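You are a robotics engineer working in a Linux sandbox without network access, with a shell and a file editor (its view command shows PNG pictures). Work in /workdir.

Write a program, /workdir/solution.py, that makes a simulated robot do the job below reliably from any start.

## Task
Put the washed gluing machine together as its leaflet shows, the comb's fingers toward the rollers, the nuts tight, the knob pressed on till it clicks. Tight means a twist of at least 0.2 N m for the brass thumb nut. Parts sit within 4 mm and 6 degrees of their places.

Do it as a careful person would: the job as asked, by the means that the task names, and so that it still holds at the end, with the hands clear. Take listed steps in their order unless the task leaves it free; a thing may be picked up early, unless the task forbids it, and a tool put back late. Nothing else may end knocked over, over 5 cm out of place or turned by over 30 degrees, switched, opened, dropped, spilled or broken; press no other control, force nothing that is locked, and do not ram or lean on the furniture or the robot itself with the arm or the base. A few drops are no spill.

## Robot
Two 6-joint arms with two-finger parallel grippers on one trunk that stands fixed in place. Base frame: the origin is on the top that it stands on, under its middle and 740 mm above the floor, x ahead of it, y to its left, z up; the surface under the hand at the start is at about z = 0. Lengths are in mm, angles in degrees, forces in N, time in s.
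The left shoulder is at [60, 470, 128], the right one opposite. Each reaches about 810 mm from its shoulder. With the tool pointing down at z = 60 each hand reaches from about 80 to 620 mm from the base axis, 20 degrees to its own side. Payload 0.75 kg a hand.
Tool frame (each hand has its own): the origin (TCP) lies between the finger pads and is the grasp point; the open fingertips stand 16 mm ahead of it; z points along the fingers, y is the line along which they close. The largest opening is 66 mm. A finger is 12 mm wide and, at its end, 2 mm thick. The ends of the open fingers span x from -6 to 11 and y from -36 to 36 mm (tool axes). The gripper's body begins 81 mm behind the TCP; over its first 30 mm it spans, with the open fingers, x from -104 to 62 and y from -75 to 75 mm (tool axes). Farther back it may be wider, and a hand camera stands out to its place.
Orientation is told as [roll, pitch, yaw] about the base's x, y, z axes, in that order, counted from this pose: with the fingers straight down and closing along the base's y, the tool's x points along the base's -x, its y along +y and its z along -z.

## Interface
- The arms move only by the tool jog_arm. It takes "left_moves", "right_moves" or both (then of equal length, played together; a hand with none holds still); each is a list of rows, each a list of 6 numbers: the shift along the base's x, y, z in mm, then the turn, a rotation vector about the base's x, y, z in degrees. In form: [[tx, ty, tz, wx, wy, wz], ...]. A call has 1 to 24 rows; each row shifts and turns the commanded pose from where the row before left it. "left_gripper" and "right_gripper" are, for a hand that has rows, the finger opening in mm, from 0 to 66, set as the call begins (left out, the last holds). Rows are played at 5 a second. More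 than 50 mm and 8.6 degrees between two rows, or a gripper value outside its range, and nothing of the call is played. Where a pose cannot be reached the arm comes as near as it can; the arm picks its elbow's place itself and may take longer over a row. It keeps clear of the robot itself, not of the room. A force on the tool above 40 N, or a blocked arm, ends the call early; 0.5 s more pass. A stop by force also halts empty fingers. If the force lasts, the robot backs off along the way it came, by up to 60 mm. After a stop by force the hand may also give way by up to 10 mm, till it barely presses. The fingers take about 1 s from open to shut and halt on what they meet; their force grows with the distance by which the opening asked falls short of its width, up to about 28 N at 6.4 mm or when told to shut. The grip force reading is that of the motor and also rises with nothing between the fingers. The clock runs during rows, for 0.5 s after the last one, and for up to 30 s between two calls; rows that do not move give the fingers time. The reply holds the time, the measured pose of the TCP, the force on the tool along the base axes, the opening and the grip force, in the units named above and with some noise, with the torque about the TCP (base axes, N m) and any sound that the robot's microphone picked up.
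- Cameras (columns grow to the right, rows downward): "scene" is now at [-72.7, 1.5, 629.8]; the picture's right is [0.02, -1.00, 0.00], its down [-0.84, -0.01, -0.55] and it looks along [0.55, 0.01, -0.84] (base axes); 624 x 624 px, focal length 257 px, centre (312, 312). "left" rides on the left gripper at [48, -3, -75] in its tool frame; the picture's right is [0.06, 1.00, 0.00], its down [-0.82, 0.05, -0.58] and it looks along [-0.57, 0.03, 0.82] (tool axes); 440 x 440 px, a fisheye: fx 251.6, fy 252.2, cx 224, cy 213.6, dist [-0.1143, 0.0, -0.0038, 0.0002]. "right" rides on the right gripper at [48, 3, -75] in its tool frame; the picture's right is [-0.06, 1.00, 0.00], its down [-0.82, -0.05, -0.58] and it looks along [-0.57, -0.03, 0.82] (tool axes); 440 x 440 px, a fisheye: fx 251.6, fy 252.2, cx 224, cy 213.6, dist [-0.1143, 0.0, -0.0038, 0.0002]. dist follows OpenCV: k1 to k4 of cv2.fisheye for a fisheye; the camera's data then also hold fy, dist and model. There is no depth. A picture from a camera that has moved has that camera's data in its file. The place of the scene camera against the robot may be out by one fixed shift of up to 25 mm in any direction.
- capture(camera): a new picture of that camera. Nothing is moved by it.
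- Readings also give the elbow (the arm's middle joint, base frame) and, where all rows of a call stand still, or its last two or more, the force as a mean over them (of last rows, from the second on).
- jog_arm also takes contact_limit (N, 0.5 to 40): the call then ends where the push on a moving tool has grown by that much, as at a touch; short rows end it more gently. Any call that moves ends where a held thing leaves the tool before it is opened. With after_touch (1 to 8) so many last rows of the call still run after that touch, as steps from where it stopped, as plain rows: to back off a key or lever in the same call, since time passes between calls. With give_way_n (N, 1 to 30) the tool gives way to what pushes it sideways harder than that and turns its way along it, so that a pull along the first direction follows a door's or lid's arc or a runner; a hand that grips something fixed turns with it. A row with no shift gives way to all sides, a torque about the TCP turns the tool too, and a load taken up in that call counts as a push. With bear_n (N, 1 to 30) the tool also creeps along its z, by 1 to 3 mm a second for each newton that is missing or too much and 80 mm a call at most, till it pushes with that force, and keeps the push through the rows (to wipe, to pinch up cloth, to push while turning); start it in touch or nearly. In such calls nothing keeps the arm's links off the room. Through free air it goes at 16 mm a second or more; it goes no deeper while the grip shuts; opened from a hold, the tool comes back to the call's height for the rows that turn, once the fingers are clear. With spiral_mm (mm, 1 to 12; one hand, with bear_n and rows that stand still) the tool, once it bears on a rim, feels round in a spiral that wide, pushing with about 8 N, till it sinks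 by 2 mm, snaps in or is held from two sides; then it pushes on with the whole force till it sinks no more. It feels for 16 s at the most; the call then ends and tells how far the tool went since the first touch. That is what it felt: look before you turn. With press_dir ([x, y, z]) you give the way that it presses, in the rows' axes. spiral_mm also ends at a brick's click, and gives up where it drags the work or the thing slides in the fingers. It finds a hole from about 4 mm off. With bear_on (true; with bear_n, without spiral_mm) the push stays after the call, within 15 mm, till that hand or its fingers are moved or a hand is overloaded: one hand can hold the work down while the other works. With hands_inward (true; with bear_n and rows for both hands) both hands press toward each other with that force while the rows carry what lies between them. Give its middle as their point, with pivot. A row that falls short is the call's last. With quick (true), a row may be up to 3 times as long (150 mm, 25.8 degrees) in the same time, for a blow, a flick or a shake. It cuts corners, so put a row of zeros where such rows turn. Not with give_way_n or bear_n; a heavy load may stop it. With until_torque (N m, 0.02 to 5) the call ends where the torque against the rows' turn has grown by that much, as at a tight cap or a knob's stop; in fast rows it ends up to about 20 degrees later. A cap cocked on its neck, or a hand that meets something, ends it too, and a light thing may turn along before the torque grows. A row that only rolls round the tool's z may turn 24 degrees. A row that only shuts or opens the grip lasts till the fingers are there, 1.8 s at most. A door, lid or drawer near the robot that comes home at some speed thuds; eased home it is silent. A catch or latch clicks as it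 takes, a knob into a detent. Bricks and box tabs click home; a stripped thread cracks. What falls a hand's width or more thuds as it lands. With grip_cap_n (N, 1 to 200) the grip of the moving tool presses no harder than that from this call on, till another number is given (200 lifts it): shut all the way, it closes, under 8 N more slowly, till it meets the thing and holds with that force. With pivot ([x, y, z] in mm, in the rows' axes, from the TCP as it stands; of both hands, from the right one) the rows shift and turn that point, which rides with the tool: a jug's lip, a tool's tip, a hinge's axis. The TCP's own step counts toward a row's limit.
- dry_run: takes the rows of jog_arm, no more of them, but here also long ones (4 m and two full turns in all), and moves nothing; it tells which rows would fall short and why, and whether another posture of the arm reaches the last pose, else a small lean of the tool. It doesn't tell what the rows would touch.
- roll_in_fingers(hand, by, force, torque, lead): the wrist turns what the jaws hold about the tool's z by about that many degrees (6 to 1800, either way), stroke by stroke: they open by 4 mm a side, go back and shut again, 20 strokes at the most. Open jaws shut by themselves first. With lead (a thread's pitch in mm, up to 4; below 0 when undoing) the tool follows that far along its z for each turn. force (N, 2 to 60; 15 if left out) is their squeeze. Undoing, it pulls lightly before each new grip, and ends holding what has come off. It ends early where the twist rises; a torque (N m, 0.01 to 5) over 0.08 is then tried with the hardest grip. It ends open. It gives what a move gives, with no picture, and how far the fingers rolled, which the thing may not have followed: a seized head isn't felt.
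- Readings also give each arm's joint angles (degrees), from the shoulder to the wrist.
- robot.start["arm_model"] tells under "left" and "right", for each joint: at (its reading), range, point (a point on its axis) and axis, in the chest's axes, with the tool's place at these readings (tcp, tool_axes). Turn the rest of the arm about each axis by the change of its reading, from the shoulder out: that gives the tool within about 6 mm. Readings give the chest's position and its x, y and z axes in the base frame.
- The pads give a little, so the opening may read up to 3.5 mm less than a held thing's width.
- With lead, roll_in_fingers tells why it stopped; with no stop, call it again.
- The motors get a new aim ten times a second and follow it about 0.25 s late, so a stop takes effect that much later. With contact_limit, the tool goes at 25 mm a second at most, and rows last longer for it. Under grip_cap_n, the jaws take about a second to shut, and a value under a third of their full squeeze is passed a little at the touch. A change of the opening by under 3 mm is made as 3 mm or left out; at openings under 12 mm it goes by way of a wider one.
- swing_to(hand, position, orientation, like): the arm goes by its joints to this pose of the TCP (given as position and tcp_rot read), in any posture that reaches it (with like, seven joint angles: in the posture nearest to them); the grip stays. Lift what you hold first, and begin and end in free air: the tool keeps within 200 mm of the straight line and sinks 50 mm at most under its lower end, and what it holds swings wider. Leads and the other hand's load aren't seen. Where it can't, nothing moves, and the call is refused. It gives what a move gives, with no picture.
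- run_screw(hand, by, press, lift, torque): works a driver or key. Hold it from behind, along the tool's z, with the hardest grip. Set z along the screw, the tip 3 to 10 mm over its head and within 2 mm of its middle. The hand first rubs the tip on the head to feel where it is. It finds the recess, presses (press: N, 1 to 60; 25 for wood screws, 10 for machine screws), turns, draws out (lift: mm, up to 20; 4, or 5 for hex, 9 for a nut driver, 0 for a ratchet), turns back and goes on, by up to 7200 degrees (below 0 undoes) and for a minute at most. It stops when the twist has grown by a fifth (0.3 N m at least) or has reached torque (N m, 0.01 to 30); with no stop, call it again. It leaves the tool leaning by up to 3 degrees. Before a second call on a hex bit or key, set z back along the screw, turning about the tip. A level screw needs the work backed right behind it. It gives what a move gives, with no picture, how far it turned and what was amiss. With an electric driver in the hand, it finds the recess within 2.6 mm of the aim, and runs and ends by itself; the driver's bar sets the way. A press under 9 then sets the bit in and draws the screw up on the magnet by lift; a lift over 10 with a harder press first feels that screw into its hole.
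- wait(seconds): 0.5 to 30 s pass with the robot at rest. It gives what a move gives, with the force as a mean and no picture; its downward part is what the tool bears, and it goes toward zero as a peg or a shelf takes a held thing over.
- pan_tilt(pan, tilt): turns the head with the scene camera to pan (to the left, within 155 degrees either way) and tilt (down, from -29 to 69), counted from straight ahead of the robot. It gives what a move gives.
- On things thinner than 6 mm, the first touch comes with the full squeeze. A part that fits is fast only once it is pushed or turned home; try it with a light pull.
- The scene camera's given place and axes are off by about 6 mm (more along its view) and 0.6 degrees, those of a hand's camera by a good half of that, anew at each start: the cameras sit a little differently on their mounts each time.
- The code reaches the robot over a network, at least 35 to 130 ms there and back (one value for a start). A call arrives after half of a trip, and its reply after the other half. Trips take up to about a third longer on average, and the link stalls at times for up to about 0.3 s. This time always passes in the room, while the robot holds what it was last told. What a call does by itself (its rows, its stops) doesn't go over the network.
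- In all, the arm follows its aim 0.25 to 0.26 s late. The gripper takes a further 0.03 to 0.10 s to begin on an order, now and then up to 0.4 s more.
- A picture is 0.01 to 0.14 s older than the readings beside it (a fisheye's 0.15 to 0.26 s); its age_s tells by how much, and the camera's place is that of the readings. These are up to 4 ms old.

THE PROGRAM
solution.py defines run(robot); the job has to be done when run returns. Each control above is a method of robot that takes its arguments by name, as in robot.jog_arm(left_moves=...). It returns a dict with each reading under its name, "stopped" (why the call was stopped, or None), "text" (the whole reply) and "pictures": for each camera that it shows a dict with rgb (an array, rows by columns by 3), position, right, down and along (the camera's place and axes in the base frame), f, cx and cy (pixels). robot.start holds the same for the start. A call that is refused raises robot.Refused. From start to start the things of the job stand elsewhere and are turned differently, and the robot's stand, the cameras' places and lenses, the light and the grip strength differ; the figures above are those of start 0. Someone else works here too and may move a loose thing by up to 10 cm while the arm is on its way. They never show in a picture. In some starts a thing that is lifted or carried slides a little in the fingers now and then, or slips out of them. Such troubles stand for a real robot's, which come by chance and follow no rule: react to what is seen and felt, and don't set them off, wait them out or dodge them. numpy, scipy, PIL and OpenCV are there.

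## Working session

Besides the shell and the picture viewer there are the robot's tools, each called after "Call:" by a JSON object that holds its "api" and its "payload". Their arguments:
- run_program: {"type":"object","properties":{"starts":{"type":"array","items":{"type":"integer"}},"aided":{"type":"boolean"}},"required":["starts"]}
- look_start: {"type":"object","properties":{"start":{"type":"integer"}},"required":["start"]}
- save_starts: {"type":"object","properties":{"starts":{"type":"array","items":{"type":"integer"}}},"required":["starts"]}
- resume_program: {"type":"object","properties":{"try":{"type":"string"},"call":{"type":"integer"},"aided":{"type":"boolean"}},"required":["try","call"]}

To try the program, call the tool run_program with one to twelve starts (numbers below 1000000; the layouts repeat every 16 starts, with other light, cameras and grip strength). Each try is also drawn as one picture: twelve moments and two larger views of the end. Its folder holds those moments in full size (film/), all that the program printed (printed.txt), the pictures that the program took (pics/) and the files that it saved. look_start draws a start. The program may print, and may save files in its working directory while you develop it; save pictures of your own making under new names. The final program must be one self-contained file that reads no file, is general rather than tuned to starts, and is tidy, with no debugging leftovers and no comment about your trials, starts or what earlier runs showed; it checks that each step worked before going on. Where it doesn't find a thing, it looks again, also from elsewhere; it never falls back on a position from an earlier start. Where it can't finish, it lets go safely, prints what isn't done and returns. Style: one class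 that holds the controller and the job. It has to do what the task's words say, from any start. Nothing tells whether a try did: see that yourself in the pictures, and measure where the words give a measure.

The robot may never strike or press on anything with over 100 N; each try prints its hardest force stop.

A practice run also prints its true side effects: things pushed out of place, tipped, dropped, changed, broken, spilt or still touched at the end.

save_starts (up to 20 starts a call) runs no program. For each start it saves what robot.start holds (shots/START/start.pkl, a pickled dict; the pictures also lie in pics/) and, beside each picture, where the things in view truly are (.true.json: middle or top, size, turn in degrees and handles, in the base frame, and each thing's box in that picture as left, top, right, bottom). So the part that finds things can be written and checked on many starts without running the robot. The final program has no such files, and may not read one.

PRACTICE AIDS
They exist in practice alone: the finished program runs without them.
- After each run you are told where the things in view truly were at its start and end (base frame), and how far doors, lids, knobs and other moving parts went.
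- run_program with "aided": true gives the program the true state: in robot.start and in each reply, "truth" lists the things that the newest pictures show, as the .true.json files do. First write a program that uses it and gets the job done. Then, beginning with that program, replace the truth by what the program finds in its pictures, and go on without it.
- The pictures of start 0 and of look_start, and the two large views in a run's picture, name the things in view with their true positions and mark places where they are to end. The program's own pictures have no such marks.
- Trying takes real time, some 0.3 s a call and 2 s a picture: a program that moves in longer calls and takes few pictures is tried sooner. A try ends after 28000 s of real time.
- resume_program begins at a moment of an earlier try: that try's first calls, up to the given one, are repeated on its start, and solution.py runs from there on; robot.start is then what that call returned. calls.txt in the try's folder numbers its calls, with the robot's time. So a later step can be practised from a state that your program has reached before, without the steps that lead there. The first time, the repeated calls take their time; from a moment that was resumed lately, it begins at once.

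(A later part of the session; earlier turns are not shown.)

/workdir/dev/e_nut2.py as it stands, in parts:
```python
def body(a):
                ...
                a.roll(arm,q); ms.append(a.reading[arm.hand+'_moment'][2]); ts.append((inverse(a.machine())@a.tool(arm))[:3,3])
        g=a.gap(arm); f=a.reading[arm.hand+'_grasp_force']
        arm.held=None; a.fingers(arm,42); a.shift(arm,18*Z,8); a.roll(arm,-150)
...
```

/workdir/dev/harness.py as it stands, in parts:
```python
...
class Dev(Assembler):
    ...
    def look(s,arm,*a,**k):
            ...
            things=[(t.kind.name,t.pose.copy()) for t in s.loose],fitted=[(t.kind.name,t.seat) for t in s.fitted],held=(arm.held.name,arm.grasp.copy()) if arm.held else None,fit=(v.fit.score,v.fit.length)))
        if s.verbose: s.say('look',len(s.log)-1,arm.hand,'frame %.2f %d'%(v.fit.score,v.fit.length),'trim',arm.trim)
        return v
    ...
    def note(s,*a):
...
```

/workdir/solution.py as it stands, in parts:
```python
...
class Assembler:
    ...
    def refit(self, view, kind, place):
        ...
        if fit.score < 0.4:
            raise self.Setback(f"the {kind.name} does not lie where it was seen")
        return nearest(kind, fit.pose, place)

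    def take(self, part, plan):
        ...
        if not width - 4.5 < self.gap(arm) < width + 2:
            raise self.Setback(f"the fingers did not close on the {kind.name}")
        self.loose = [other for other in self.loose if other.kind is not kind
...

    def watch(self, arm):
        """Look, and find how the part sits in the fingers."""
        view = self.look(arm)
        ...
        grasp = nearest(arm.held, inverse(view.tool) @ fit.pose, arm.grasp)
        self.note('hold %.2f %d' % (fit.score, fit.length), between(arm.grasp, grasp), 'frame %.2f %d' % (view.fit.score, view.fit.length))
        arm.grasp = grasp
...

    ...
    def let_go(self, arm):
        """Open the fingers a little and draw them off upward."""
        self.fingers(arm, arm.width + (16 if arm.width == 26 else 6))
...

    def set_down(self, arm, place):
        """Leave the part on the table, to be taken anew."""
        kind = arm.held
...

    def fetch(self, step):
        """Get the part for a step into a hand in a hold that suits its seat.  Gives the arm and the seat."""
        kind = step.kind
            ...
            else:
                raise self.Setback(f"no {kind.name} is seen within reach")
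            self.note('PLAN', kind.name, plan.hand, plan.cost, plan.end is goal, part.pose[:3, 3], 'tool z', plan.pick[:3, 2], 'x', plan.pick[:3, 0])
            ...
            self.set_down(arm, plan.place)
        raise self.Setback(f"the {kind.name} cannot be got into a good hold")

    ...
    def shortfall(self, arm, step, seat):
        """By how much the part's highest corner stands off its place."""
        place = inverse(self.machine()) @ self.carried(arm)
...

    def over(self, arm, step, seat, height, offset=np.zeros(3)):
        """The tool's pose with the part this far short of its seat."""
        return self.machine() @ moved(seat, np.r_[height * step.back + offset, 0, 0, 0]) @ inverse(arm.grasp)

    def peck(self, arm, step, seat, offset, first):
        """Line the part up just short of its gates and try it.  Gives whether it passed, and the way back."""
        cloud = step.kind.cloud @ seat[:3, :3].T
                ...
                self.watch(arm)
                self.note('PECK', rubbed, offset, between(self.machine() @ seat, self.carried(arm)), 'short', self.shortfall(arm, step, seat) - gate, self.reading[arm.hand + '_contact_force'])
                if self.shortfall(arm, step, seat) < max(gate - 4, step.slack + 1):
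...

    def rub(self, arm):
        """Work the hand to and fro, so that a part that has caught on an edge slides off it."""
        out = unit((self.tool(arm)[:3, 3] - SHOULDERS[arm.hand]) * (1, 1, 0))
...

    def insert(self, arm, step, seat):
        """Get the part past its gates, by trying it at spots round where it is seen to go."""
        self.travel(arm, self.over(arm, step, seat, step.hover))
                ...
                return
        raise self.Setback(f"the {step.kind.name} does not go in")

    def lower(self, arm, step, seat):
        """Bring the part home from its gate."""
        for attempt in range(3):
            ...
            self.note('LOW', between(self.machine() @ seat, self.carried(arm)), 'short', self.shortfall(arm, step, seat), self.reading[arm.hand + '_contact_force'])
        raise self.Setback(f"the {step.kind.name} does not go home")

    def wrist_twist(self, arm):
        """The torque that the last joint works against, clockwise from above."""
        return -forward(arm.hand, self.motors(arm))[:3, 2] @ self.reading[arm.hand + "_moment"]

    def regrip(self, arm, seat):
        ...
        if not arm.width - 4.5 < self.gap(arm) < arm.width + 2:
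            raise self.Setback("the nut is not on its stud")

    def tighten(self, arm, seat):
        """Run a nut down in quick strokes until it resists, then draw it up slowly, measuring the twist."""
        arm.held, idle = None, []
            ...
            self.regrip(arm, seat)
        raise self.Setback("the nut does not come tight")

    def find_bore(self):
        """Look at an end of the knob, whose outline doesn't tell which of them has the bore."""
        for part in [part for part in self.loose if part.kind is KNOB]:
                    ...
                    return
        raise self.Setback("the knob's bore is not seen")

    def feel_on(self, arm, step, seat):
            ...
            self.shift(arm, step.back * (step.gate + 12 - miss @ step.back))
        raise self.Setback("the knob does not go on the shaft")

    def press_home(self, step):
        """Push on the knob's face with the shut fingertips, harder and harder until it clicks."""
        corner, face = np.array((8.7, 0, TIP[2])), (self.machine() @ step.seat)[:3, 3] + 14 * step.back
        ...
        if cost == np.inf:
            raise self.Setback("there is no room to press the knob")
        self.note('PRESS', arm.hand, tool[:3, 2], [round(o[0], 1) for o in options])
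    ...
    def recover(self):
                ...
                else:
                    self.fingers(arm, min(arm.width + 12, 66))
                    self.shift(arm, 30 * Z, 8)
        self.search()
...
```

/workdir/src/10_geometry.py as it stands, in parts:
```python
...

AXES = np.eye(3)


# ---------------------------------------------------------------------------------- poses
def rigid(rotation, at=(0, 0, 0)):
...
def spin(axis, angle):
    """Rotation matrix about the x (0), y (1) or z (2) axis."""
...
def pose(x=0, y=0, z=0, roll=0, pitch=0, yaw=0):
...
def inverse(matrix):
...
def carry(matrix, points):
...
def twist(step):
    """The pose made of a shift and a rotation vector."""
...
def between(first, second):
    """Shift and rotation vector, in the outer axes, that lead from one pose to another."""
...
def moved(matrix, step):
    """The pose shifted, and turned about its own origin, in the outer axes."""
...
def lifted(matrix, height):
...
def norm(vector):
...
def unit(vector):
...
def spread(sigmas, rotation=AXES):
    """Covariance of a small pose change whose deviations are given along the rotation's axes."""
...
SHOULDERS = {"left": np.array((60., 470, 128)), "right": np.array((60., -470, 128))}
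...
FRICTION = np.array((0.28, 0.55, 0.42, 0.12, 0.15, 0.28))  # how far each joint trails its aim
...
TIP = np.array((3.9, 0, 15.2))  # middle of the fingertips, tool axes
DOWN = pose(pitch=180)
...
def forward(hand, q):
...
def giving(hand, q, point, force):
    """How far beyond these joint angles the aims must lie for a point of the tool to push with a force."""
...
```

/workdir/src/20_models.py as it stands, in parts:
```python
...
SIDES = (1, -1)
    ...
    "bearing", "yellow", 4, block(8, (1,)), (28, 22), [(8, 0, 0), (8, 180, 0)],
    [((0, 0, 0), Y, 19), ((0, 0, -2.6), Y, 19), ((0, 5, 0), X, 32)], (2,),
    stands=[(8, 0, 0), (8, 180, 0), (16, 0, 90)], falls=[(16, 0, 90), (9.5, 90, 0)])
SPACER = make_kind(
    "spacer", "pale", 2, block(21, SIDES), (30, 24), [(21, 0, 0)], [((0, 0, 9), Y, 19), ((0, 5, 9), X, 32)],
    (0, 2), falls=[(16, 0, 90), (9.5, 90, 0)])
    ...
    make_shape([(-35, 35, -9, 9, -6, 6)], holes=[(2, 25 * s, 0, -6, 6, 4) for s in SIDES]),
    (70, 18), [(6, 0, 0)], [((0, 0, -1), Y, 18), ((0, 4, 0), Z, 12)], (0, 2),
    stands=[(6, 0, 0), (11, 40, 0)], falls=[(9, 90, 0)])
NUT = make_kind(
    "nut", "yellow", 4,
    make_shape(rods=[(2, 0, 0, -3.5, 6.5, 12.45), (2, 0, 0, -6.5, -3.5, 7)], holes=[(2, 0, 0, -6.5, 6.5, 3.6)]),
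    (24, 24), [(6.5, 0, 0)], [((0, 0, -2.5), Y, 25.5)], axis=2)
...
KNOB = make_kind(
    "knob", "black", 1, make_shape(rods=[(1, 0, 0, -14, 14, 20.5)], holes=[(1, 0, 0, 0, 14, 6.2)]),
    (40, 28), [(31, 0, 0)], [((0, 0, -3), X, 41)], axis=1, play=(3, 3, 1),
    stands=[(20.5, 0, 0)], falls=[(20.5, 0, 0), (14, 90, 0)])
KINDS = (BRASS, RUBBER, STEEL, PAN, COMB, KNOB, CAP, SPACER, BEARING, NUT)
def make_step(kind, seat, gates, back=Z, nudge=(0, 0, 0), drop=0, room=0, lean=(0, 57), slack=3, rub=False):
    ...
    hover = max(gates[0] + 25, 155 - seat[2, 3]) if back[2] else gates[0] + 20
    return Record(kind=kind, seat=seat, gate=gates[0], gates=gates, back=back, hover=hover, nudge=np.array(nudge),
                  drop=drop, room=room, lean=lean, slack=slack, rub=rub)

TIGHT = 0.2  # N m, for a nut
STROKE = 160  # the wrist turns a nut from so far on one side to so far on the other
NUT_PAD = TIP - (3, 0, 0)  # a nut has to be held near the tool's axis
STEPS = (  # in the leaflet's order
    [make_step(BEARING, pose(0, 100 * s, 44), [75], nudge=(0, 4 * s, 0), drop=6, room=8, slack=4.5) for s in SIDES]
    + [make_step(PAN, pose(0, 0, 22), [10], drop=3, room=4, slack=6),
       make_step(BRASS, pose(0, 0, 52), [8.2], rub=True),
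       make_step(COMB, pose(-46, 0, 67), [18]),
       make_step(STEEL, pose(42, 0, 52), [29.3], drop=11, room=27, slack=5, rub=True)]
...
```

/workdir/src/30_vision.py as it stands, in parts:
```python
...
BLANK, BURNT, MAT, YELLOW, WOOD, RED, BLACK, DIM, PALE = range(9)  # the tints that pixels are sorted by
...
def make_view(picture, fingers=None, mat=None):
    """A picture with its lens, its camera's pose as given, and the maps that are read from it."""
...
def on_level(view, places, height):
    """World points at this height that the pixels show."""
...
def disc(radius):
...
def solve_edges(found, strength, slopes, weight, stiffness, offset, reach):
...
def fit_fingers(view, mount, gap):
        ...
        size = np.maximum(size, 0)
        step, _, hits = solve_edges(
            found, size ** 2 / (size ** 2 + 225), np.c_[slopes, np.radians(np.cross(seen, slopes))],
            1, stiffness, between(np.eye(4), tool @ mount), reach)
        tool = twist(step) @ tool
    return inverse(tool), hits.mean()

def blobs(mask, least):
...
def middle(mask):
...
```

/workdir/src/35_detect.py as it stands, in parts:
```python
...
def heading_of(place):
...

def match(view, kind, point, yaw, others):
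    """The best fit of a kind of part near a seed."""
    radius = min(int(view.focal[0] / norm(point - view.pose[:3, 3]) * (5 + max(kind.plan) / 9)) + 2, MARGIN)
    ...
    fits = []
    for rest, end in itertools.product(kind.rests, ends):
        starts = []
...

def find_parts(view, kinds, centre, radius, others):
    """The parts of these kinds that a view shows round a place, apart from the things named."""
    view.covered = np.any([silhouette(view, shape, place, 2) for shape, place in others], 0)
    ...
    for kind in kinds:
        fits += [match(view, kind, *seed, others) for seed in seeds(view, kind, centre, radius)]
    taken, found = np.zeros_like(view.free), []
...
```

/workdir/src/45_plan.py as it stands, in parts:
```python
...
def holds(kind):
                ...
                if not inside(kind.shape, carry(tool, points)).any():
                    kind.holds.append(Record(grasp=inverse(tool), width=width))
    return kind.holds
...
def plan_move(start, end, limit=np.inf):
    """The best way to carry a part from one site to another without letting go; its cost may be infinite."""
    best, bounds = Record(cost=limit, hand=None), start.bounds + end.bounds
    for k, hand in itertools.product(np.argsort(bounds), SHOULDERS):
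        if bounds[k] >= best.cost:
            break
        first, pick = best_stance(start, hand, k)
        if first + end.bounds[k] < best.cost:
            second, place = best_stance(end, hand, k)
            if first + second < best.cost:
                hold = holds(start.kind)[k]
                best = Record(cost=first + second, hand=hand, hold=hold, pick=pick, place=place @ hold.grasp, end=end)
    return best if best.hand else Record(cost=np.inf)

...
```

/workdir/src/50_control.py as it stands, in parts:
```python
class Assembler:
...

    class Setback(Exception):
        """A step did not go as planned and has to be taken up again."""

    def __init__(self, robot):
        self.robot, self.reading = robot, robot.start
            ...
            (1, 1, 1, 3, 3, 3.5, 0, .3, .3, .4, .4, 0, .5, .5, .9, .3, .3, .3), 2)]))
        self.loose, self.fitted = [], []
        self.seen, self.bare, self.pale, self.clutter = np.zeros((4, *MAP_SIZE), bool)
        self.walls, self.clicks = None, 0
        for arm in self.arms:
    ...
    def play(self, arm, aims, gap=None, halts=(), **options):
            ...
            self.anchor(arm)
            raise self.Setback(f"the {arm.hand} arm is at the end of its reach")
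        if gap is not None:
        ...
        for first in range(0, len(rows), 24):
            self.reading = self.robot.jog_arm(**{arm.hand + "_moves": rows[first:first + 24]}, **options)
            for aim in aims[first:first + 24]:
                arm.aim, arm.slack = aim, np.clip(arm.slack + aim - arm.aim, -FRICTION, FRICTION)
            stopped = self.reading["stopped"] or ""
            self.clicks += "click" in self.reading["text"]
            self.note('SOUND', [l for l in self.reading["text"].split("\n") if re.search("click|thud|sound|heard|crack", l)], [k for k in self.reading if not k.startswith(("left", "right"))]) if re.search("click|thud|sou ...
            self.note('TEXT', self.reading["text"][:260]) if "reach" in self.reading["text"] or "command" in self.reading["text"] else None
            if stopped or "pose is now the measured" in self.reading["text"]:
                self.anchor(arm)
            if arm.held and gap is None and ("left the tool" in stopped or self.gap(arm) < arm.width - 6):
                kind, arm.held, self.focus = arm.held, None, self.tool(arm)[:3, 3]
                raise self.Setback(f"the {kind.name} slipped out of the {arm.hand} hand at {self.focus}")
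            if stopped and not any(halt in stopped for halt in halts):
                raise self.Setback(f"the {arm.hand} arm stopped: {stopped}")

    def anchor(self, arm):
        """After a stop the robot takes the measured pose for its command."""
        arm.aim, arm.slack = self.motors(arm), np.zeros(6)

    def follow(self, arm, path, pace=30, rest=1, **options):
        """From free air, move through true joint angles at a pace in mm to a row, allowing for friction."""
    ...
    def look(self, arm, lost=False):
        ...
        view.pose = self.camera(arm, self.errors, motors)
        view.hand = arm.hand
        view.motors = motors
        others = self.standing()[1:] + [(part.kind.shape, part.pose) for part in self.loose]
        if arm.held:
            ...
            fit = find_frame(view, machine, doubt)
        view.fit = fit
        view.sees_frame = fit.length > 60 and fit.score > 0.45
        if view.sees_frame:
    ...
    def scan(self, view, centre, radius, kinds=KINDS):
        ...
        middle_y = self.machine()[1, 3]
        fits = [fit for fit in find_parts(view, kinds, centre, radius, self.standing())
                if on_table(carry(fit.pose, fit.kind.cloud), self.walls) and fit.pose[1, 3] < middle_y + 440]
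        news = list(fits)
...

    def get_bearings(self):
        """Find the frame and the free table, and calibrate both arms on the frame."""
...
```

```bash
cd /workdir && python - <<'EOF'
def sub(p,a,b,n=1):
    s=open(p).read(); assert a in s,(p,a); open(p,'w').write(s.replace(a,b) if n==0 else s.replace(a,b,n))
p='src/10_geometry.py'
sub(p,"AXES = np.eye(3)\n","AXES = np.eye(3)\nSetback = RuntimeError  # a step did not go as planned and has to be taken up again\n")
p='src/20_models.py'
sub(p,"((0, 5, 0), X, 32)","((0, 0, 0), X, 32)"); sub(p,"((0, 5, 9), X, 32)","((0, 0, 9), X, 32)"); sub(p,"((0, 4, 0), Z, 12)","((0, 0, 0), Z, 12)")
sub(p,"""    return Record(kind=kind, seat=seat, gate=gates[0], gates=gates, back=back, hover=hover, nudge=np.array(nudge),
                  drop=drop, room=room, lean=lean, slack=slack, rub=rub)""","""    return Record(kind=kind, seat=seat, gate=gates[0], gates=gates, back=back, hover=hover, rub=rub,
                  nudge=np.array(nudge), drop=drop, room=room, lean=lean, slack=slack)""")
p='src/35_detect.py'
sub(p,"def match(view, kind, point, yaw, others):\n    \"\"\"The best fit of a kind of part near a seed.\"\"\"","def match(view, kind, rests, point, yaw, others):\n    \"\"\"The best fit of a kind of part near a seed, in one of these rests.\"\"\"")
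sub(p,"itertools.product(kind.rests, ends)","itertools.product(rests, ends)")
sub(p,"def find_parts(view, kinds, centre, radius, others):\n    \"\"\"The parts of these kinds that a view shows round a place, apart from the things named.\"\"\"",
 "def find_parts(view, kinds, centre, radius, others, fallen=()):\n    \"\"\"The parts of these kinds that a view shows round a place, apart from the other things.\"\"\"")
sub(p,"        fits += [match(view, kind, *seed, others) for seed","        rests = kind.rests + kind.falls * (kind.name in fallen)\n        fits += [match(view, kind, rests, *seed, others) for seed")
open(p,'a').write('''

def fit_held(view, kind, grasp, width, others):
    """How a part sits in the fingers, which may have let it slide or swing since it sat so."""
    def refine(slip):
        guess = view.tool @ pose(*TIP) @ slip @ pose(*-TIP) @ grasp
        lever = np.eye(6)
        lever[:3, 3:] = np.radians(np.cross(AXES, carry(view.tool, TIP) - guess[:3, 3]))
        return fit_edges(view, kind.shape, guess, lever @ doubt @ lever.T, others)

    doubt = spread((2, 0.8, 2, 1 if width > 10 else 4, 4, 1), view.tool[:3, :3])
    fit = refine(np.eye(4))
    if fit.length > 30 and fit.score < 0.62:
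        fits = [refine(pose(x, 0, z, pitch=pitch)) for x, z, pitch in itertools.product(
            (-5, 0, 5), (-5, 0, 5), (-24, -12, 0, 12, 24))]
        fit = max([fit] + [other for other in fits if other.length > 0.7 * fit.length
                           and other.score > max(fit.score + 0.1, 0.55)], key=lambda other: other.score)
    return nearest(kind, inverse(view.tool) @ fit.pose, grasp) if fit.score > 0.35 else grasp, fit


def fit_seated(view, step, place, others):
    """Where a part truly is that should sit at this place; None if it isn't seen there."""
    fits = [fit_edges(view, step.kind.shape, moved(place, np.r_[short * step.back, 0, 0, 0]),
                      spread((1, 2, 3, 2, 2, 1)), others) for short in (0, 6, 12, 18)]
    fits[0].score += 0.1
    fit = max(fits, key=lambda fit: fit.score * (fit.length > 0.7 * fits[0].length))
    return nearest(step.kind, fit.pose, place) if fit.score > 0.38 else None
''')
p='src/45_plan.py'
sub(p,"""its pose in the tool, and its width there.\"\"\"""","""its pose in the tool, its width there and what speaks against it.\"\"\"""")
sub(p,"kind.holds.append(Record(grasp=inverse(tool), width=width))","cost = 0 if closing is kind.grips[0][1] else 8\n                    kind.holds.append(Record(grasp=inverse(tool), width=width, cost=cost))")
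sub(p,"    best, bounds = Record(cost=limit, hand=None), start.bounds + end.bounds\n","    best = Record(cost=limit, hand=None)\n    bounds = start.bounds + end.bounds + [hold.cost for hold in holds(start.kind)]\n")
sub(p,"""        first, pick = best_stance(start, hand, k)
        if first + end.bounds[k] < best.cost:
            second, place = best_stance(end, hand, k)
            if first + second < best.cost:
                hold = holds(start.kind)[k]
                best = Record(cost=first + second, hand=hand, hold=hold, pick=pick, place=place @ hold.grasp, end=end)
""","""        hold, (first, pick) = holds(start.kind)[k], best_stance(start, hand, k)
        if hold.cost + first + end.bounds[k] < best.cost:
            second, place = best_stance(end, hand, k)
            if (cost := hold.cost + first + second) < best.cost:
                best = Record(cost=cost, hand=hand, hold=hold, pick=pick, place=place @ hold.grasp, end=end)
""")
p='src/50_control.py'
sub(p,'''    class Setback(Exception):
        """A step did not go as planned and has to be taken up again."""

''','')
sub(p,"self.Setback","Setback",0)
sub(p,"        self.loose, self.fitted = [], []\n","        self.loose, self.fitted, self.failures, self.fallen = [], [], [], set()\n")
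sub(p,"self.walls, self.clicks = None, 0","self.walls, self.focus, self.clicked = None, np.zeros(3), False")
s=open(p).read()
a=s.index("            self.reading = self.robot.jog_arm("); b=s.index("    def anchor(")
s=s[:a]+'''            try:
                self.reading = self.robot.jog_arm(**{arm.hand + "_moves": rows[first:first + 24]}, **options)
            except self.robot.Refused as refusal:
                raise Setback(f"a move was refused: {refusal}") from refusal
            for aim in aims[first:first + 24]:
                arm.aim, arm.slack = aim, np.clip(arm.slack + aim - arm.aim, -FRICTION, FRICTION)
            stopped = self.reading["stopped"] or ""
            self.clicked |= any(sound in str(self.reading.get("heard")) for sound in ("click", "snap"))
            self.note('SOUND', self.reading.get("heard")) if self.reading.get("heard") else None
            self.note('STOP', stopped[:90]) if stopped and 'torque' not in stopped else None
            if stopped or "pose is now the measured" in self.reading["text"]:
                self.anchor(arm)
            if arm.held and gap is None and ("left the tool" in stopped or self.gap(arm) < 0.9 * arm.width - 4):
                kind, arm.held, self.focus = arm.held, None, self.tool(arm)[:3, 3]
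                self.fallen.add(kind.name)
                raise Setback(f"the {kind.name} slipped out of the {arm.hand} hand")
            if stopped and not any(halt in stopped for halt in halts):
                raise Setback(f"the {arm.hand} arm was halted: {stopped}")

'''+s[b:]
s=s.replace("find_parts(view, kinds, centre, radius, self.standing())\n","find_parts(view, kinds, centre, radius, self.standing(), self.fallen)\n")
s=s.replace("        view.hand = arm.hand\n        view.motors = motors\n","        view.motors = motors  #dev\n").replace("        view.fit = fit\n","        view.fit = fit  #dev\n")
a=s.index("    def get_bearings(")
s=s[:a]+'''    def spot_frame(self):
        """Find the frame with the head's camera, turning the head if it isn't in sight."""
        picture = self.robot.start["pictures"]["scene"]
        for pan, tilt in ((0, 50), (25, 55), (-25, 55), (0, 35), (0, 65)):
            view = make_view(picture)
            for red in blobs(cv2.dilate(np.uint8(view.tints == RED), disc(2)), 500)[:1]:
                guess = pose(*on_level(view, middle(red), 25)[:2])
                fit = find_frame(view, guess, spread((20, 20, 20, 1.5, 1.5, 6)))
                self.note('FRAME', fit.score, fit.length)
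                if fit.score > 0.3:
                    self.errors[:2] = self.focus[:2] = fit.pose[:2, 3]
                    view.pose = self.machine() @ inverse(fit.pose) @ view.pose
                    return self.chart(view)
            self.robot.pan_tilt(pan=pan, tilt=tilt)
            picture = self.robot.capture(camera="scene")["pictures"]["scene"]
        raise Setback("the machine's frame is not seen")

    def get_bearings(self):
        """Find the frame and the free table, calibrate both arms on the frame, and look for the parts."""
        for arm in self.arms:
            view = make_view(self.robot.start["pictures"][arm.hand])
            arm.mat = view.mat
            arm.mount = fit_fingers(view, arm.given, self.robot.start[arm.hand + "_finger_gap"])
        if self.walls is None:
            self.spot_frame()
        for arm, side in zip(self.arms, (-1, 1)):
            sightings = 0
            for distance, yaw, pitch, y in ((320, 0, 0, 30), (300, -70, -15, 20), (250, 30, 0, 80), (330, -60, -35, 0)):
                point = carry(self.machine(), np.array((0, side * y, 20)))
                if view := self.look_at(arm, point, distance, side * yaw, pitch, lost=True):
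                    self.chart(view)
                    sightings += view.sees_frame
            if sightings < 2:
                raise Setback(f"the {arm.hand} hand does not see the frame")
        self.survey()
'''
open(p,'w').write(s)
sub('src/30_vision.py',"        step, _, hits = solve_edges(\n            found, size ** 2 / (size ** 2 + 225)","        step, _, _ = solve_edges(\n            found, size ** 2 / (size ** 2 + 225)")
sub('src/30_vision.py',"return inverse(tool), hits.mean()","return inverse(tool)")
EOF
cat > src/60_handle.py <<'EOF'

    # ------------------------------------------------------------------ taking and leaving parts

    def refit(self, view, kind, place):
        """The exact pose of a part that should lie here."""
        fit = fit_edges(view, kind.shape, place, rest_doubt(kind, place, 3, 4), self.standing())
        self.note('refit', fit.score, between(place, fit.pose))
        if fit.score < 0.4:
            raise Setback(f"the {kind.name} does not lie where it was seen")
        return nearest(kind, fit.pose, place)

    def forget(self, kind, point):
        self.loose = [part for part in self.loose if part.kind is not kind or norm(part.pose[:3, 3] - point) > 20]

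    def grab(self, arm, kind, place, grasp):
        """With the open hand near a part, close in on it by sight, grip it and lift it."""
        goal = place @ inverse(grasp)
        self.glide(arm, backed(goal, 20))
        for _ in range(3):
            self.line_up(arm, backed(goal, 16), TIP, -goal[:3, 2], 0.9)
            place = self.refit(self.look(arm), kind, place)
            goal = place @ inverse(grasp)
            if norm(np.cross(carry(goal, TIP) - carry(self.tool(arm), TIP), goal[:3, 2])) < 1.4:
                break
        for least in (0, 1.5):
            depth = between(self.tool(arm), goal)[:3] @ goal[:3, 2]
            if depth > least:
                self.shift(arm, depth * goal[:3, 2])
        found = inverse(self.tool(arm)) @ place
        self.note('miss', between(found, grasp))
        self.fingers(arm, 0)
        self.note('gap', self.gap(arm), self.reading[arm.hand + '_grasp_force'])
        if not arm.width - 4.5 < self.gap(arm) < arm.width + 2:
            raise Setback(f"the fingers did not close on the {kind.name}")
        self.forget(kind, place[:3, 3])
        arm.held, arm.grasp = kind, pose(found[0, 3] - grasp[0, 3], 0, found[2, 3] - grasp[2, 3]) @ grasp
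        self.shift(arm, 60 * Z, 8)
        self.watch(arm)
        return place

    def take(self, part, plan):
        """Pick a part up as planned, after a close look at where it lies now."""
        kind, planned = part.kind, plan.pick @ plan.hold.grasp
        arm = next(arm for arm in self.arms if arm.hand == plan.hand)
        self.focus, arm.width, arm.origin = part.pose[:3, 3], plan.hold.width, planned
        try:
            self.travel(arm, backed(plan.pick, 50), min(arm.width + 12, 66))
            view = self.look(arm)
            places = [nearest(kind, fit.pose @ pose(yaw=yaw), planned) for fit in self.scan(view, self.focus, 70)
                      if fit.kind is kind for yaw in (0, 180 * (kind is KNOB))]
            self.note('scan', [between(planned, p) for p in places[::2]])
            place = next((place for place in places if gap_between(kind, planned, place) < 16), planned)
            arm.origin = self.grab(arm, kind, self.refit(view, kind, place), plan.hold.grasp)
        except Setback:
            plan.hold.cost += 2
            self.failures.append(part.pose[:3, 3])
            self.forget(kind, part.pose[:3, 3])
            raise
        return arm

    def watch(self, arm):
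        """Look, and find how the part sits in the fingers."""
        view = self.look(arm)
        before = arm.grasp  #dev
        arm.grasp, fit = fit_held(view, arm.held, arm.grasp, arm.width, self.standing())
        self.note('hold %.2f %d' % (fit.score, fit.length), between(before, arm.grasp), 'frame %.2f %d' % (view.fit.score, view.fit.length))

    def carried(self, arm):
        return self.tool(arm) @ arm.grasp

    def let_go(self, arm, spare=6, height=45):
        """Open the fingers a little and draw them off upward."""
        self.fingers(arm, arm.width + spare)
        arm.held = None
        self.shift(arm, height * Z, 8)

    def set_down(self, arm, place):
        """Leave the part on the table, to be taken anew."""
        kind = arm.held
        self.travel(arm, lifted(place, 45) @ inverse(arm.grasp))
        self.watch(arm)
        self.glide(arm, lifted(place, 12) @ inverse(arm.grasp))
        self.shift(arm, Z * (place[2, 3] - self.carried(arm)[2, 3] - 3), 3)
        self.note('set', between(place, self.carried(arm)))
        self.focus = np.r_[self.carried(arm)[:2, 3], place[2, 3]]
        self.let_go(arm)
        self.loose.append(Record(kind=kind, pose=rigid(place[:3, :3], self.focus), quality=1.1, shown=1, scale=1))
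        self.scan(self.look(arm), self.focus, 70)

    def candidates(self, kind):
        """The most trustworthy sightings of a kind, as many as there are such parts still to fit."""
        def distrust(part):
            return 0.3 * sum(norm(part.pose[:3, 3] - point) < 20 for point in self.failures) - part.quality

        left = kind.count - sum(step.kind is kind for step in self.fitted)
        return sorted((part for part in self.loose if part.kind is kind), key=distrust)[:left]

    def choose(self, kind, goal):
        """The part of a kind that is best brought to a goal, and the plan for its first move."""
        parts = self.candidates(kind)
        for spare in (12, 6):
            starts = [make_site(kind, part.pose, spare, self.terrain(part)) for part in parts]
            for planner, enough in ((plan_move, DETOUR + 10), (plan_route, np.inf)):
                plans = [planner(start, goal) for start in starts]
                for part, plan in sorted(zip(parts, plans), key=lambda pair: pair[1].cost):
                    if plan.cost < enough:
                        plan.spare = spare
                        return part, plan
        for part in parts:
            self.focus = part.pose[:3, 3]
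            self.failures.append(self.focus)
            self.forget(kind, self.focus)
        raise Setback(f"no {kind.name} is seen within reach")

    def fetch(self, step):
        """Get the part for a step into a hand in a hold that suits its seat.  Gives the arm and the seat."""
        kind = step.kind
        for _ in range(5):
            if kind is KNOB:
                self.find_bore()
            heights = (np.array((step.gate + 10, step.hover)) - step.room) * step.back[2]
            goal = make_site(kind, lifted(self.machine() @ step.seat, step.room), 5, self.terrain(), step.lean, heights)
            part, plan = self.choose(kind, goal)
            self.note('PLAN', kind.name, plan.hand, plan.cost, plan.end is goal, part.pose[:3, 3], 'tool z', plan.pick[:3, 2], 'x', plan.pick[:3, 0])
            arm = self.take(part, plan)
            if plan.end is goal:
                return arm, nearest(kind, step.seat, inverse(self.machine()) @ plan.place)
            self.set_down(arm, plan.place)
        raise Setback(f"the {kind.name} cannot be got into a good hold")

    # ------------------------------------------------------------------ putting parts in

    def shortfall(self, arm, step, seat):
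        """By how much the part's highest corner stands off its place."""
        place = inverse(self.machine()) @ self.carried(arm)
        cloud = step.kind.cloud
        return ((carry(place, cloud) - carry(nearest(step.kind, seat, place), cloud)) @ step.back).max()

    def over(self, arm, step, seat, height, offset=0):
        """The tool's pose with the part this far short of its seat."""
        return self.machine() @ moved(seat, np.r_[height * step.back + offset, 0, 0, 0]) @ inverse(arm.grasp)

    def approach(self, arm, step, seat):
        """Carry the part to a little short of its gate."""
        self.focus = (self.machine() @ seat)[:3, 3]
        self.travel(arm, self.over(arm, step, seat, step.hover))
        self.watch(arm)
        self.glide(arm, self.over(arm, step, seat, step.gate + 9))
        self.watch(arm)

    def peck(self, arm, step, seat, offset, first):
        """Line the part up just short of its gates and try it.  Gives whether it passed, and the way back."""
        cloud = step.kind.cloud @ seat[:3, :3].T
        foot = carry(arm.grasp, cloud[:, 2].min() * seat[2, :3])
        self.line_up(arm, self.over(arm, step, seat, step.gate + 4.5, offset), foot, Z, first=first)
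        way = np.zeros(3)
        for gate in step.gates:
            goal = self.over(arm, step, seat, max(gate - 8, -3))
            stroke = (carry(goal, foot) - carry(self.tool(arm), foot)) * Z
            self.shift(arm, stroke, 3.5)
            way -= stroke
            for rubbed in (False, True):
                self.watch(arm)
                self.note('PECK', rubbed, offset, between(self.machine() @ seat, self.carried(arm)), 'short', self.shortfall(arm, step, seat) - gate, self.reading[arm.hand + '_contact_force'])
                if self.shortfall(arm, step, seat) < max(gate - 4, step.slack + 1):
                    break
                if rubbed or not step.rub:
                    return False, way
                self.rub(arm)
        return True, way

    def rub(self, arm):
        """Work the hand to and fro, so that a part that has caught on an edge slides off it."""
        out = unit((self.tool(arm)[:3, 3] - SHOULDERS[arm.hand]) * (1, 1, 0))
        self.trace(arm, np.outer((3, 6, 7, 4, 1, -2, -5, -7, -7, -4, -1, 2, 5, 6, 3, 0), out)
                   + np.outer((2, 4, 5, 5, 5, 4, 2, 0, -2, -4, -5, -5, -4, -2, 0, 0), np.cross(Z, out)))

    def insert(self, arm, step, seat):
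        """Get the part past its gates, by trying it at spots round where it is seen to go."""
        way = None
        for k in range(14):
            offset = 0.55 * math.sqrt(max(k - 1, 0)) * spin(2, 137.5 * k) @ Y
            passed, way = self.peck(arm, step, seat, offset, way)
            if passed:
                return
        raise Setback(f"the {step.kind.name} does not go in")

    def lower(self, arm, step, seat):
        """Bring the part home from its gate."""
        for attempt in range(4):
            short = self.shortfall(arm, step, seat) - step.drop
            if short < step.slack + min(attempt, 2):
                return
            if attempt < 2:
                self.shift(arm, -Z * (short + (0 if step.drop else 2)), 6)
            elif attempt == 2:
                self.rub(arm)
            self.watch(arm)
            self.note('LOW', between(self.machine() @ seat, self.carried(arm)), 'short', self.shortfall(arm, step, seat), self.reading[arm.hand + '_contact_force'])
        raise Setback(f"the {step.kind.name} does not go home")

    def inspect(self, arm, step, seat):
        """See that a part sits in its place, from up to three sides.  Gives its pose if it sits elsewhere."""
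        found, others = None, [pair for pair, part in zip(self.standing(), [None] + self.fitted) if part is not step]
        views = [None] * (max(step.kind.plan) < 100) + [(210, 0, -15), (170, 60, -25), (170, -60, -25)]
        for stance in views[:3]:
            view = self.look_at(arm, (self.machine() @ seat)[:3, 3], *stance) if stance else self.look(arm)
            place = self.machine() @ seat
            if view and (seen := fit_seated(view, step, place, others)) is not None:
                found, miss = seen, between(place, seen)
                self.note('CHECK', miss)
                if norm(miss[:2]) < 3.5 and abs(miss[2]) < 4.5 and norm(miss[3:]) < 5:
                    return None
        if found is None:
            self.fallen.add(step.kind.name)
            raise Setback(f"the {step.kind.name} is not seen in its place")
        return found

    def put_in(self, step):
        """Fetch a part and seat it; if it then sits badly, take it up and seat it again."""
        arm, seat = self.fetch(step)
        for _ in range(3):
            self.approach(arm, step, seat)
            self.insert(arm, step, seat)
            self.lower(arm, step, seat)
            if step.nudge.any():
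                self.shift(arm, step.nudge)
            self.let_go(arm)
            found = self.inspect(arm, step, seat)
            if found is None:
                return self.fitted.append(step)
            self.travel(arm, backed(found @ inverse(arm.grasp), 50), min(arm.width + 8, 66))
            self.grab(arm, step.kind, self.refit(self.look(arm), step.kind, found), arm.grasp)
        raise Setback(f"the {step.kind.name} does not sit well")

    # ------------------------------------------------------------------ the nuts

    def wrist_twist(self, arm):
        """The torque that the last joint works against, clockwise from above."""
        return -forward(arm.hand, self.motors(arm))[:3, 2] @ self.reading[arm.hand + "_moment"]

    def stroke(self, arm):
        """Turn a nut on quickly, as far as the wrist goes.  Gives whether it turned freely."""
        self.roll(arm, STROKE, until_torque=0.15, halts=("torque", "left the tool"))
        return not self.reading["stopped"]

    def draw_up(self, arm, enough):
        """Turn a nut on in small steps.  Gives the highest twist that lasted for two of them."""
        twists, peak = [self.wrist_twist(arm)], 0
        while arm.aim[5] < STROKE + 8 and len(twists) < 16 and peak < enough:
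            self.roll(arm, arm.aim[5] + 5, halts=("left the tool",))
            twists.append(self.wrist_twist(arm))
            peak = max(peak, np.mean(twists[-2:]))
        self.note('TWIST', enough, np.array(twists))
        return peak

    def start_nut(self, step):
        """Fetch a nut, put it on its stud and turn it into the thread."""
        arm, seat = self.fetch(step)
        self.approach(arm, step, seat)
        self.insert(arm, step, seat)
        arm.held = None
        self.fitted.append(step)
        self.stroke(arm)
        self.let_go(arm, 16, 18)

    def regrip(self, arm, step):
        """Turn the wrist back above a nut, and take it anew, well clear of the cap bar."""
        def grip():
            upright = (pose(yaw=heading_of(self.tool(arm))) @ DOWN)[:3, :3]
            return rigid(upright, (self.machine() @ step.seat)[:3, 3] + 0.5 * Z - upright @ NUT_PAD)

        if gap_between(NUT, self.tool(arm), lifted(grip(), 18)) > 18:
            self.travel(arm, lifted(grip(), 50), arm.width + 16)
            self.look(arm)
            self.glide(arm, lifted(grip(), 20))
        self.roll(arm, -STROKE)
        self.look(arm)
        goal = grip()
        self.line_up(arm, lifted(goal, 8), NUT_PAD, Z, 1)
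        self.shift(arm, Z * (goal[2, 3] - self.tool(arm)[2, 3]))
        self.fingers(arm, 0)
        if self.gap(arm) < 12:
            self.fitted.pop()
        if not arm.width - 4.5 < self.gap(arm) < arm.width + 2:
            raise Setback("the nut is not on its stud")

    def tighten(self, step):
        """Run a nut down in quick strokes until it resists, then draw it up slowly, measuring the twist."""
        arm = self.worker
        arm.width, idle, twist_made, draws = holds(NUT)[0].width, [0.1], 0, 0
        for _ in range(16):
            self.regrip(arm, step)
            if twist_made < TIGHT / 2 and self.stroke(arm):
                idle.append(self.wrist_twist(arm))
            else:
                friction = np.median(idle)
                self.note('IDLE', len(idle), friction)
                twist_made = max(twist_made, self.draw_up(arm, friction + 1.45 * TIGHT) - friction)
                draws += twist_made > TIGHT / 2
            self.let_go(arm, 16, 18)
            if twist_made > max(1.55 - 0.15 * draws, 1.05) * TIGHT:
                return self.shift(arm, 30 * Z, 8)
        raise Setback("the nut does not come tight")

    # ------------------------------------------------------------------ the knob

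    def find_bore(self):
        """Look at an end of the knob, whose outline doesn't tell which of them has the bore."""
        for part in self.candidates(KNOB):
            self.focus = part.pose[:3, 3]
            self.forget(KNOB, self.focus)
            for arm, side in itertools.product(self.by_distance(self.focus), SIDES):
                view = self.look_at(arm, self.focus, 150, heading_of(part.pose) + 90 * side, -20)
                fits = [fit for fit in self.scan(view, self.focus, 70) if fit.kind is KNOB] if view else []
                if view and not fits:
                    break
                if fits and (end := bored_end(view, fits[0].pose)):
                    fits[0].pose = fits[0].pose @ pose(yaw=90 - 90 * end)
                    self.loose = [other for other in self.loose if other.kind is not KNOB] + fits[:1]
                    self.note('BORE', end, fits[0].pose[:3, 1])
                    return
            self.failures.append(self.focus)
        raise Setback("the knob's bore is not seen")

    def start_knob(self, step):
        """Fetch the knob, set it against the shaft's end and feel round for the bore."""
        arm, seat = self.fetch(step)
        self.approach(arm, step, seat)
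        self.clicked = False
        for k in range(5):
            offset = spin(1, 90 * k) @ Z * 1.5 * (k > 0)
            self.line_up(arm, self.over(arm, step, seat, step.gate + 3, offset), carry(arm.grasp, 14 * Y), step.back)
            self.play(arm, [arm.aim] * 3, halts=("",), bear_n=12, spiral_mm=4, press_dir=(-step.back).tolist())
            self.anchor(arm)
            self.watch(arm)
            miss = between(self.machine() @ seat, self.carried(arm))[:3]
            self.note('FEEL', miss)
            if miss @ step.back < step.gate - 5 and norm(np.cross(miss, step.back)) < 4:
                self.fitted.append(step)
                return self.let_go(arm)
            self.shift(arm, step.back * (step.gate + 12 - miss @ step.back))
            self.watch(arm)
        raise Setback("the knob does not go on the shaft")

    def press_home(self, step):
        """Push on the knob's face with the shut fingertips, harder and harder until it clicks."""
        if self.clicked:
            return
        corner, face = np.array((8.7, 0, TIP[2])), (self.machine() @ step.seat)[:3, 3] + 14 * step.back
        site, options = Record(terrain=self.terrain(), heights=(0, 0), twist=200), []
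        for arm, lean, yaw in itertools.product(self.arms, (60, 50, 40, 30), (0, 15, -15)):
            turn = (pose(roll=lean, yaw=yaw) @ pose(yaw=-90) @ DOWN)[:3, :3]
            tool = rigid(turn, face + 14 * step.back - turn @ corner)
            options.append((stance_cost(arm.hand, tool, 0, site) - 1.1 * lean_cost(tool) + abs(yaw) / 5, arm, tool))
        cost, arm, tool = min(options, key=lambda option: option[0])
        if cost == np.inf:
            raise Setback("there is no room to press the knob")
        self.note('PRESS', arm.hand, tool[:3, 2], cost)
        self.travel(arm, moved(tool, np.r_[15 * step.back, 0, 0, 0]), 20)
        self.look(arm)
        self.fingers(arm, 0)
        self.line_up(arm, tool, corner, step.back, 1)
        self.shift(arm, -17 * step.back, 4)
        touch = arm.aim
        for force in (8, 14, 19, 24, 28, 32):
            aim = touch + giving(arm.hand, self.motors(arm), corner, -force * step.back)
            self.play(arm, list(np.linspace(arm.aim, aim, 5)[1:]) + [aim] * 2)
            self.note('push', force, self.reading[arm.hand + '_contact_force'], carry(self.tool(arm), corner) - face, self.clicked)
            if self.clicked:
                break
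        self.play(arm, list(np.linspace(arm.aim, touch, 8)[1:]))
        self.shift(arm, 30 * step.back, 8)
        if not self.clicked:
            raise Setback("the knob does not click")

    # ------------------------------------------------------------------ the job

    def missing(self):
        return [kind for kind in KINDS if sum(part.kind is kind for part in self.loose + self.fitted) < kind.count]

    def search(self, kind):
        """Look for a part that is missing: where the work was, round that place, then all over the table."""
        for k in range(7):
            if kind not in self.missing():
                return
            point = (self.focus + spin(2, 150 * k) @ X * (110 * (k > 0))) * (1, 1, 0)
            for arm in self.by_distance(point):
                if view := self.look_at(arm, point, 260, 40 * (k % 3 - 1) * (k > 0)):
                    self.scan(view, point, 160)
                    break
        self.fallen.add(kind.name)
        self.survey(240, 60 * len(self.failures) % 180 - 60, self.missing())

    def free_hands(self):
        """After a setback: put back what a hand still holds, and draw the hands off the work."""
        for arm in self.arms:
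            if arm.held:
                if arm.held is KNOB:
                    self.shift(arm, -20 * Y)
                lowest = carry(self.carried(arm), arm.held.cloud)[:, 2].min()
                self.shift(arm, Z * np.clip(150 - lowest, 0, 150), 10)
                self.watch(arm)
                self.set_down(arm, arm.origin)
            elif not arm.parked:
                self.fingers(arm, np.clip(self.gap(arm) + 6, arm.width + 6, 66))
                self.shift(arm, -30 * self.tool(arm)[:3, 2], 8)

    def persist(self, action, kind=None):
        """Try an action until it works, clearing up and looking again after a setback.  Gives whether it did."""
        for attempt in range(6):
            try:
                if attempt:
                    self.free_hands()
                if attempt and kind:
                    self.search(kind)
                action()
                return True
            except Setback as setback:
                print(f"Setback: {setback}.")
                self.note('SETBACK', setback)
        return False

    def do(self, number):
        """One step of the leaflet; a part that is on already is only made fast."""
        step = STEPS[number]
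        put, fasten = {NUT.name: (self.start_nut, self.tighten),
                       KNOB.name: (self.start_knob, self.press_home)}.get(step.kind.name, (self.put_in, None))
        if len(self.fitted) == number:
            put(step)
        if fasten:
            fasten(step)

    def retire(self):
        """Leave nothing in the hands, and take them clear of the work."""
        if any(arm.held for arm in self.arms):
            self.persist(self.free_hands)
        self.persist(lambda: [self.park(arm) for arm in sorted(self.arms, key=lambda arm: arm is not self.worker)])

    def assemble(self):
        """The whole job.  Gives the steps that are not done."""
        undone = list(range(len(STEPS)))
        if self.persist(self.get_bearings):
            for number, step in enumerate(STEPS):
                if self.persist(lambda: self.do(number), step.kind):
                    undone.remove(number)
                elif len(self.fitted) == number:
                    break
            self.retire()
        return undone


def run(robot):
    undone = Assembler(robot).assemble()
    for number in undone:
        print(f"Not done: step {number + 1}, the {STEPS[number].kind.name}.")
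    if not undone:
        print("The gluing machine is put together.")
EOF
python - <<'EOF'
def sub(p,a,b,n=1):
    s=open(p).read(); assert a in s,(p,a); open(p,'w').write(s.replace(a,b) if n==0 else s.replace(a,b,n))
sub('/workdir/src/60_handle.py',"min(arm.width + 12, 66))\n            view","min(arm.width + plan.spare, 66))\n            view")
sub('/workdir/src/60_handle.py',"        self.focus, arm.width, arm.origin = part.pose[:3, 3], plan.hold.width, planned\n","        self.worker, self.focus, arm.width, arm.origin = arm, part.pose[:3, 3], plan.hold.width, planned\n")
sub('/workdir/src/50_control.py',"self.walls, self.focus, self.clicked = None, np.zeros(3), False","self.walls, self.worker, self.focus, self.clicked = None, None, np.zeros(3), False")
EOF
cat > dev/build.sh <<'EOF'
#!/bin/bash
# build.sh exp.py : solution.py = sources + dev harness + experiment ; no argument: the final program
cd /workdir
if [ -z "$1" ]; then cat src/[0-9]*.py | grep -vE '^\s*self\.note\(|#dev$' > solution.py; else cat src/[0-9]*.py dev/harness.py dev/$1 > solution.py; fi
python -c "import ast;ast.parse(open('solution.py').read())"; wc -l solution.py
EOF
dev/build.sh; python -m pyflakes solution.py 2>&1 | head
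```

```text
1810 solution.py
python3.13: No module named pyflakes
```

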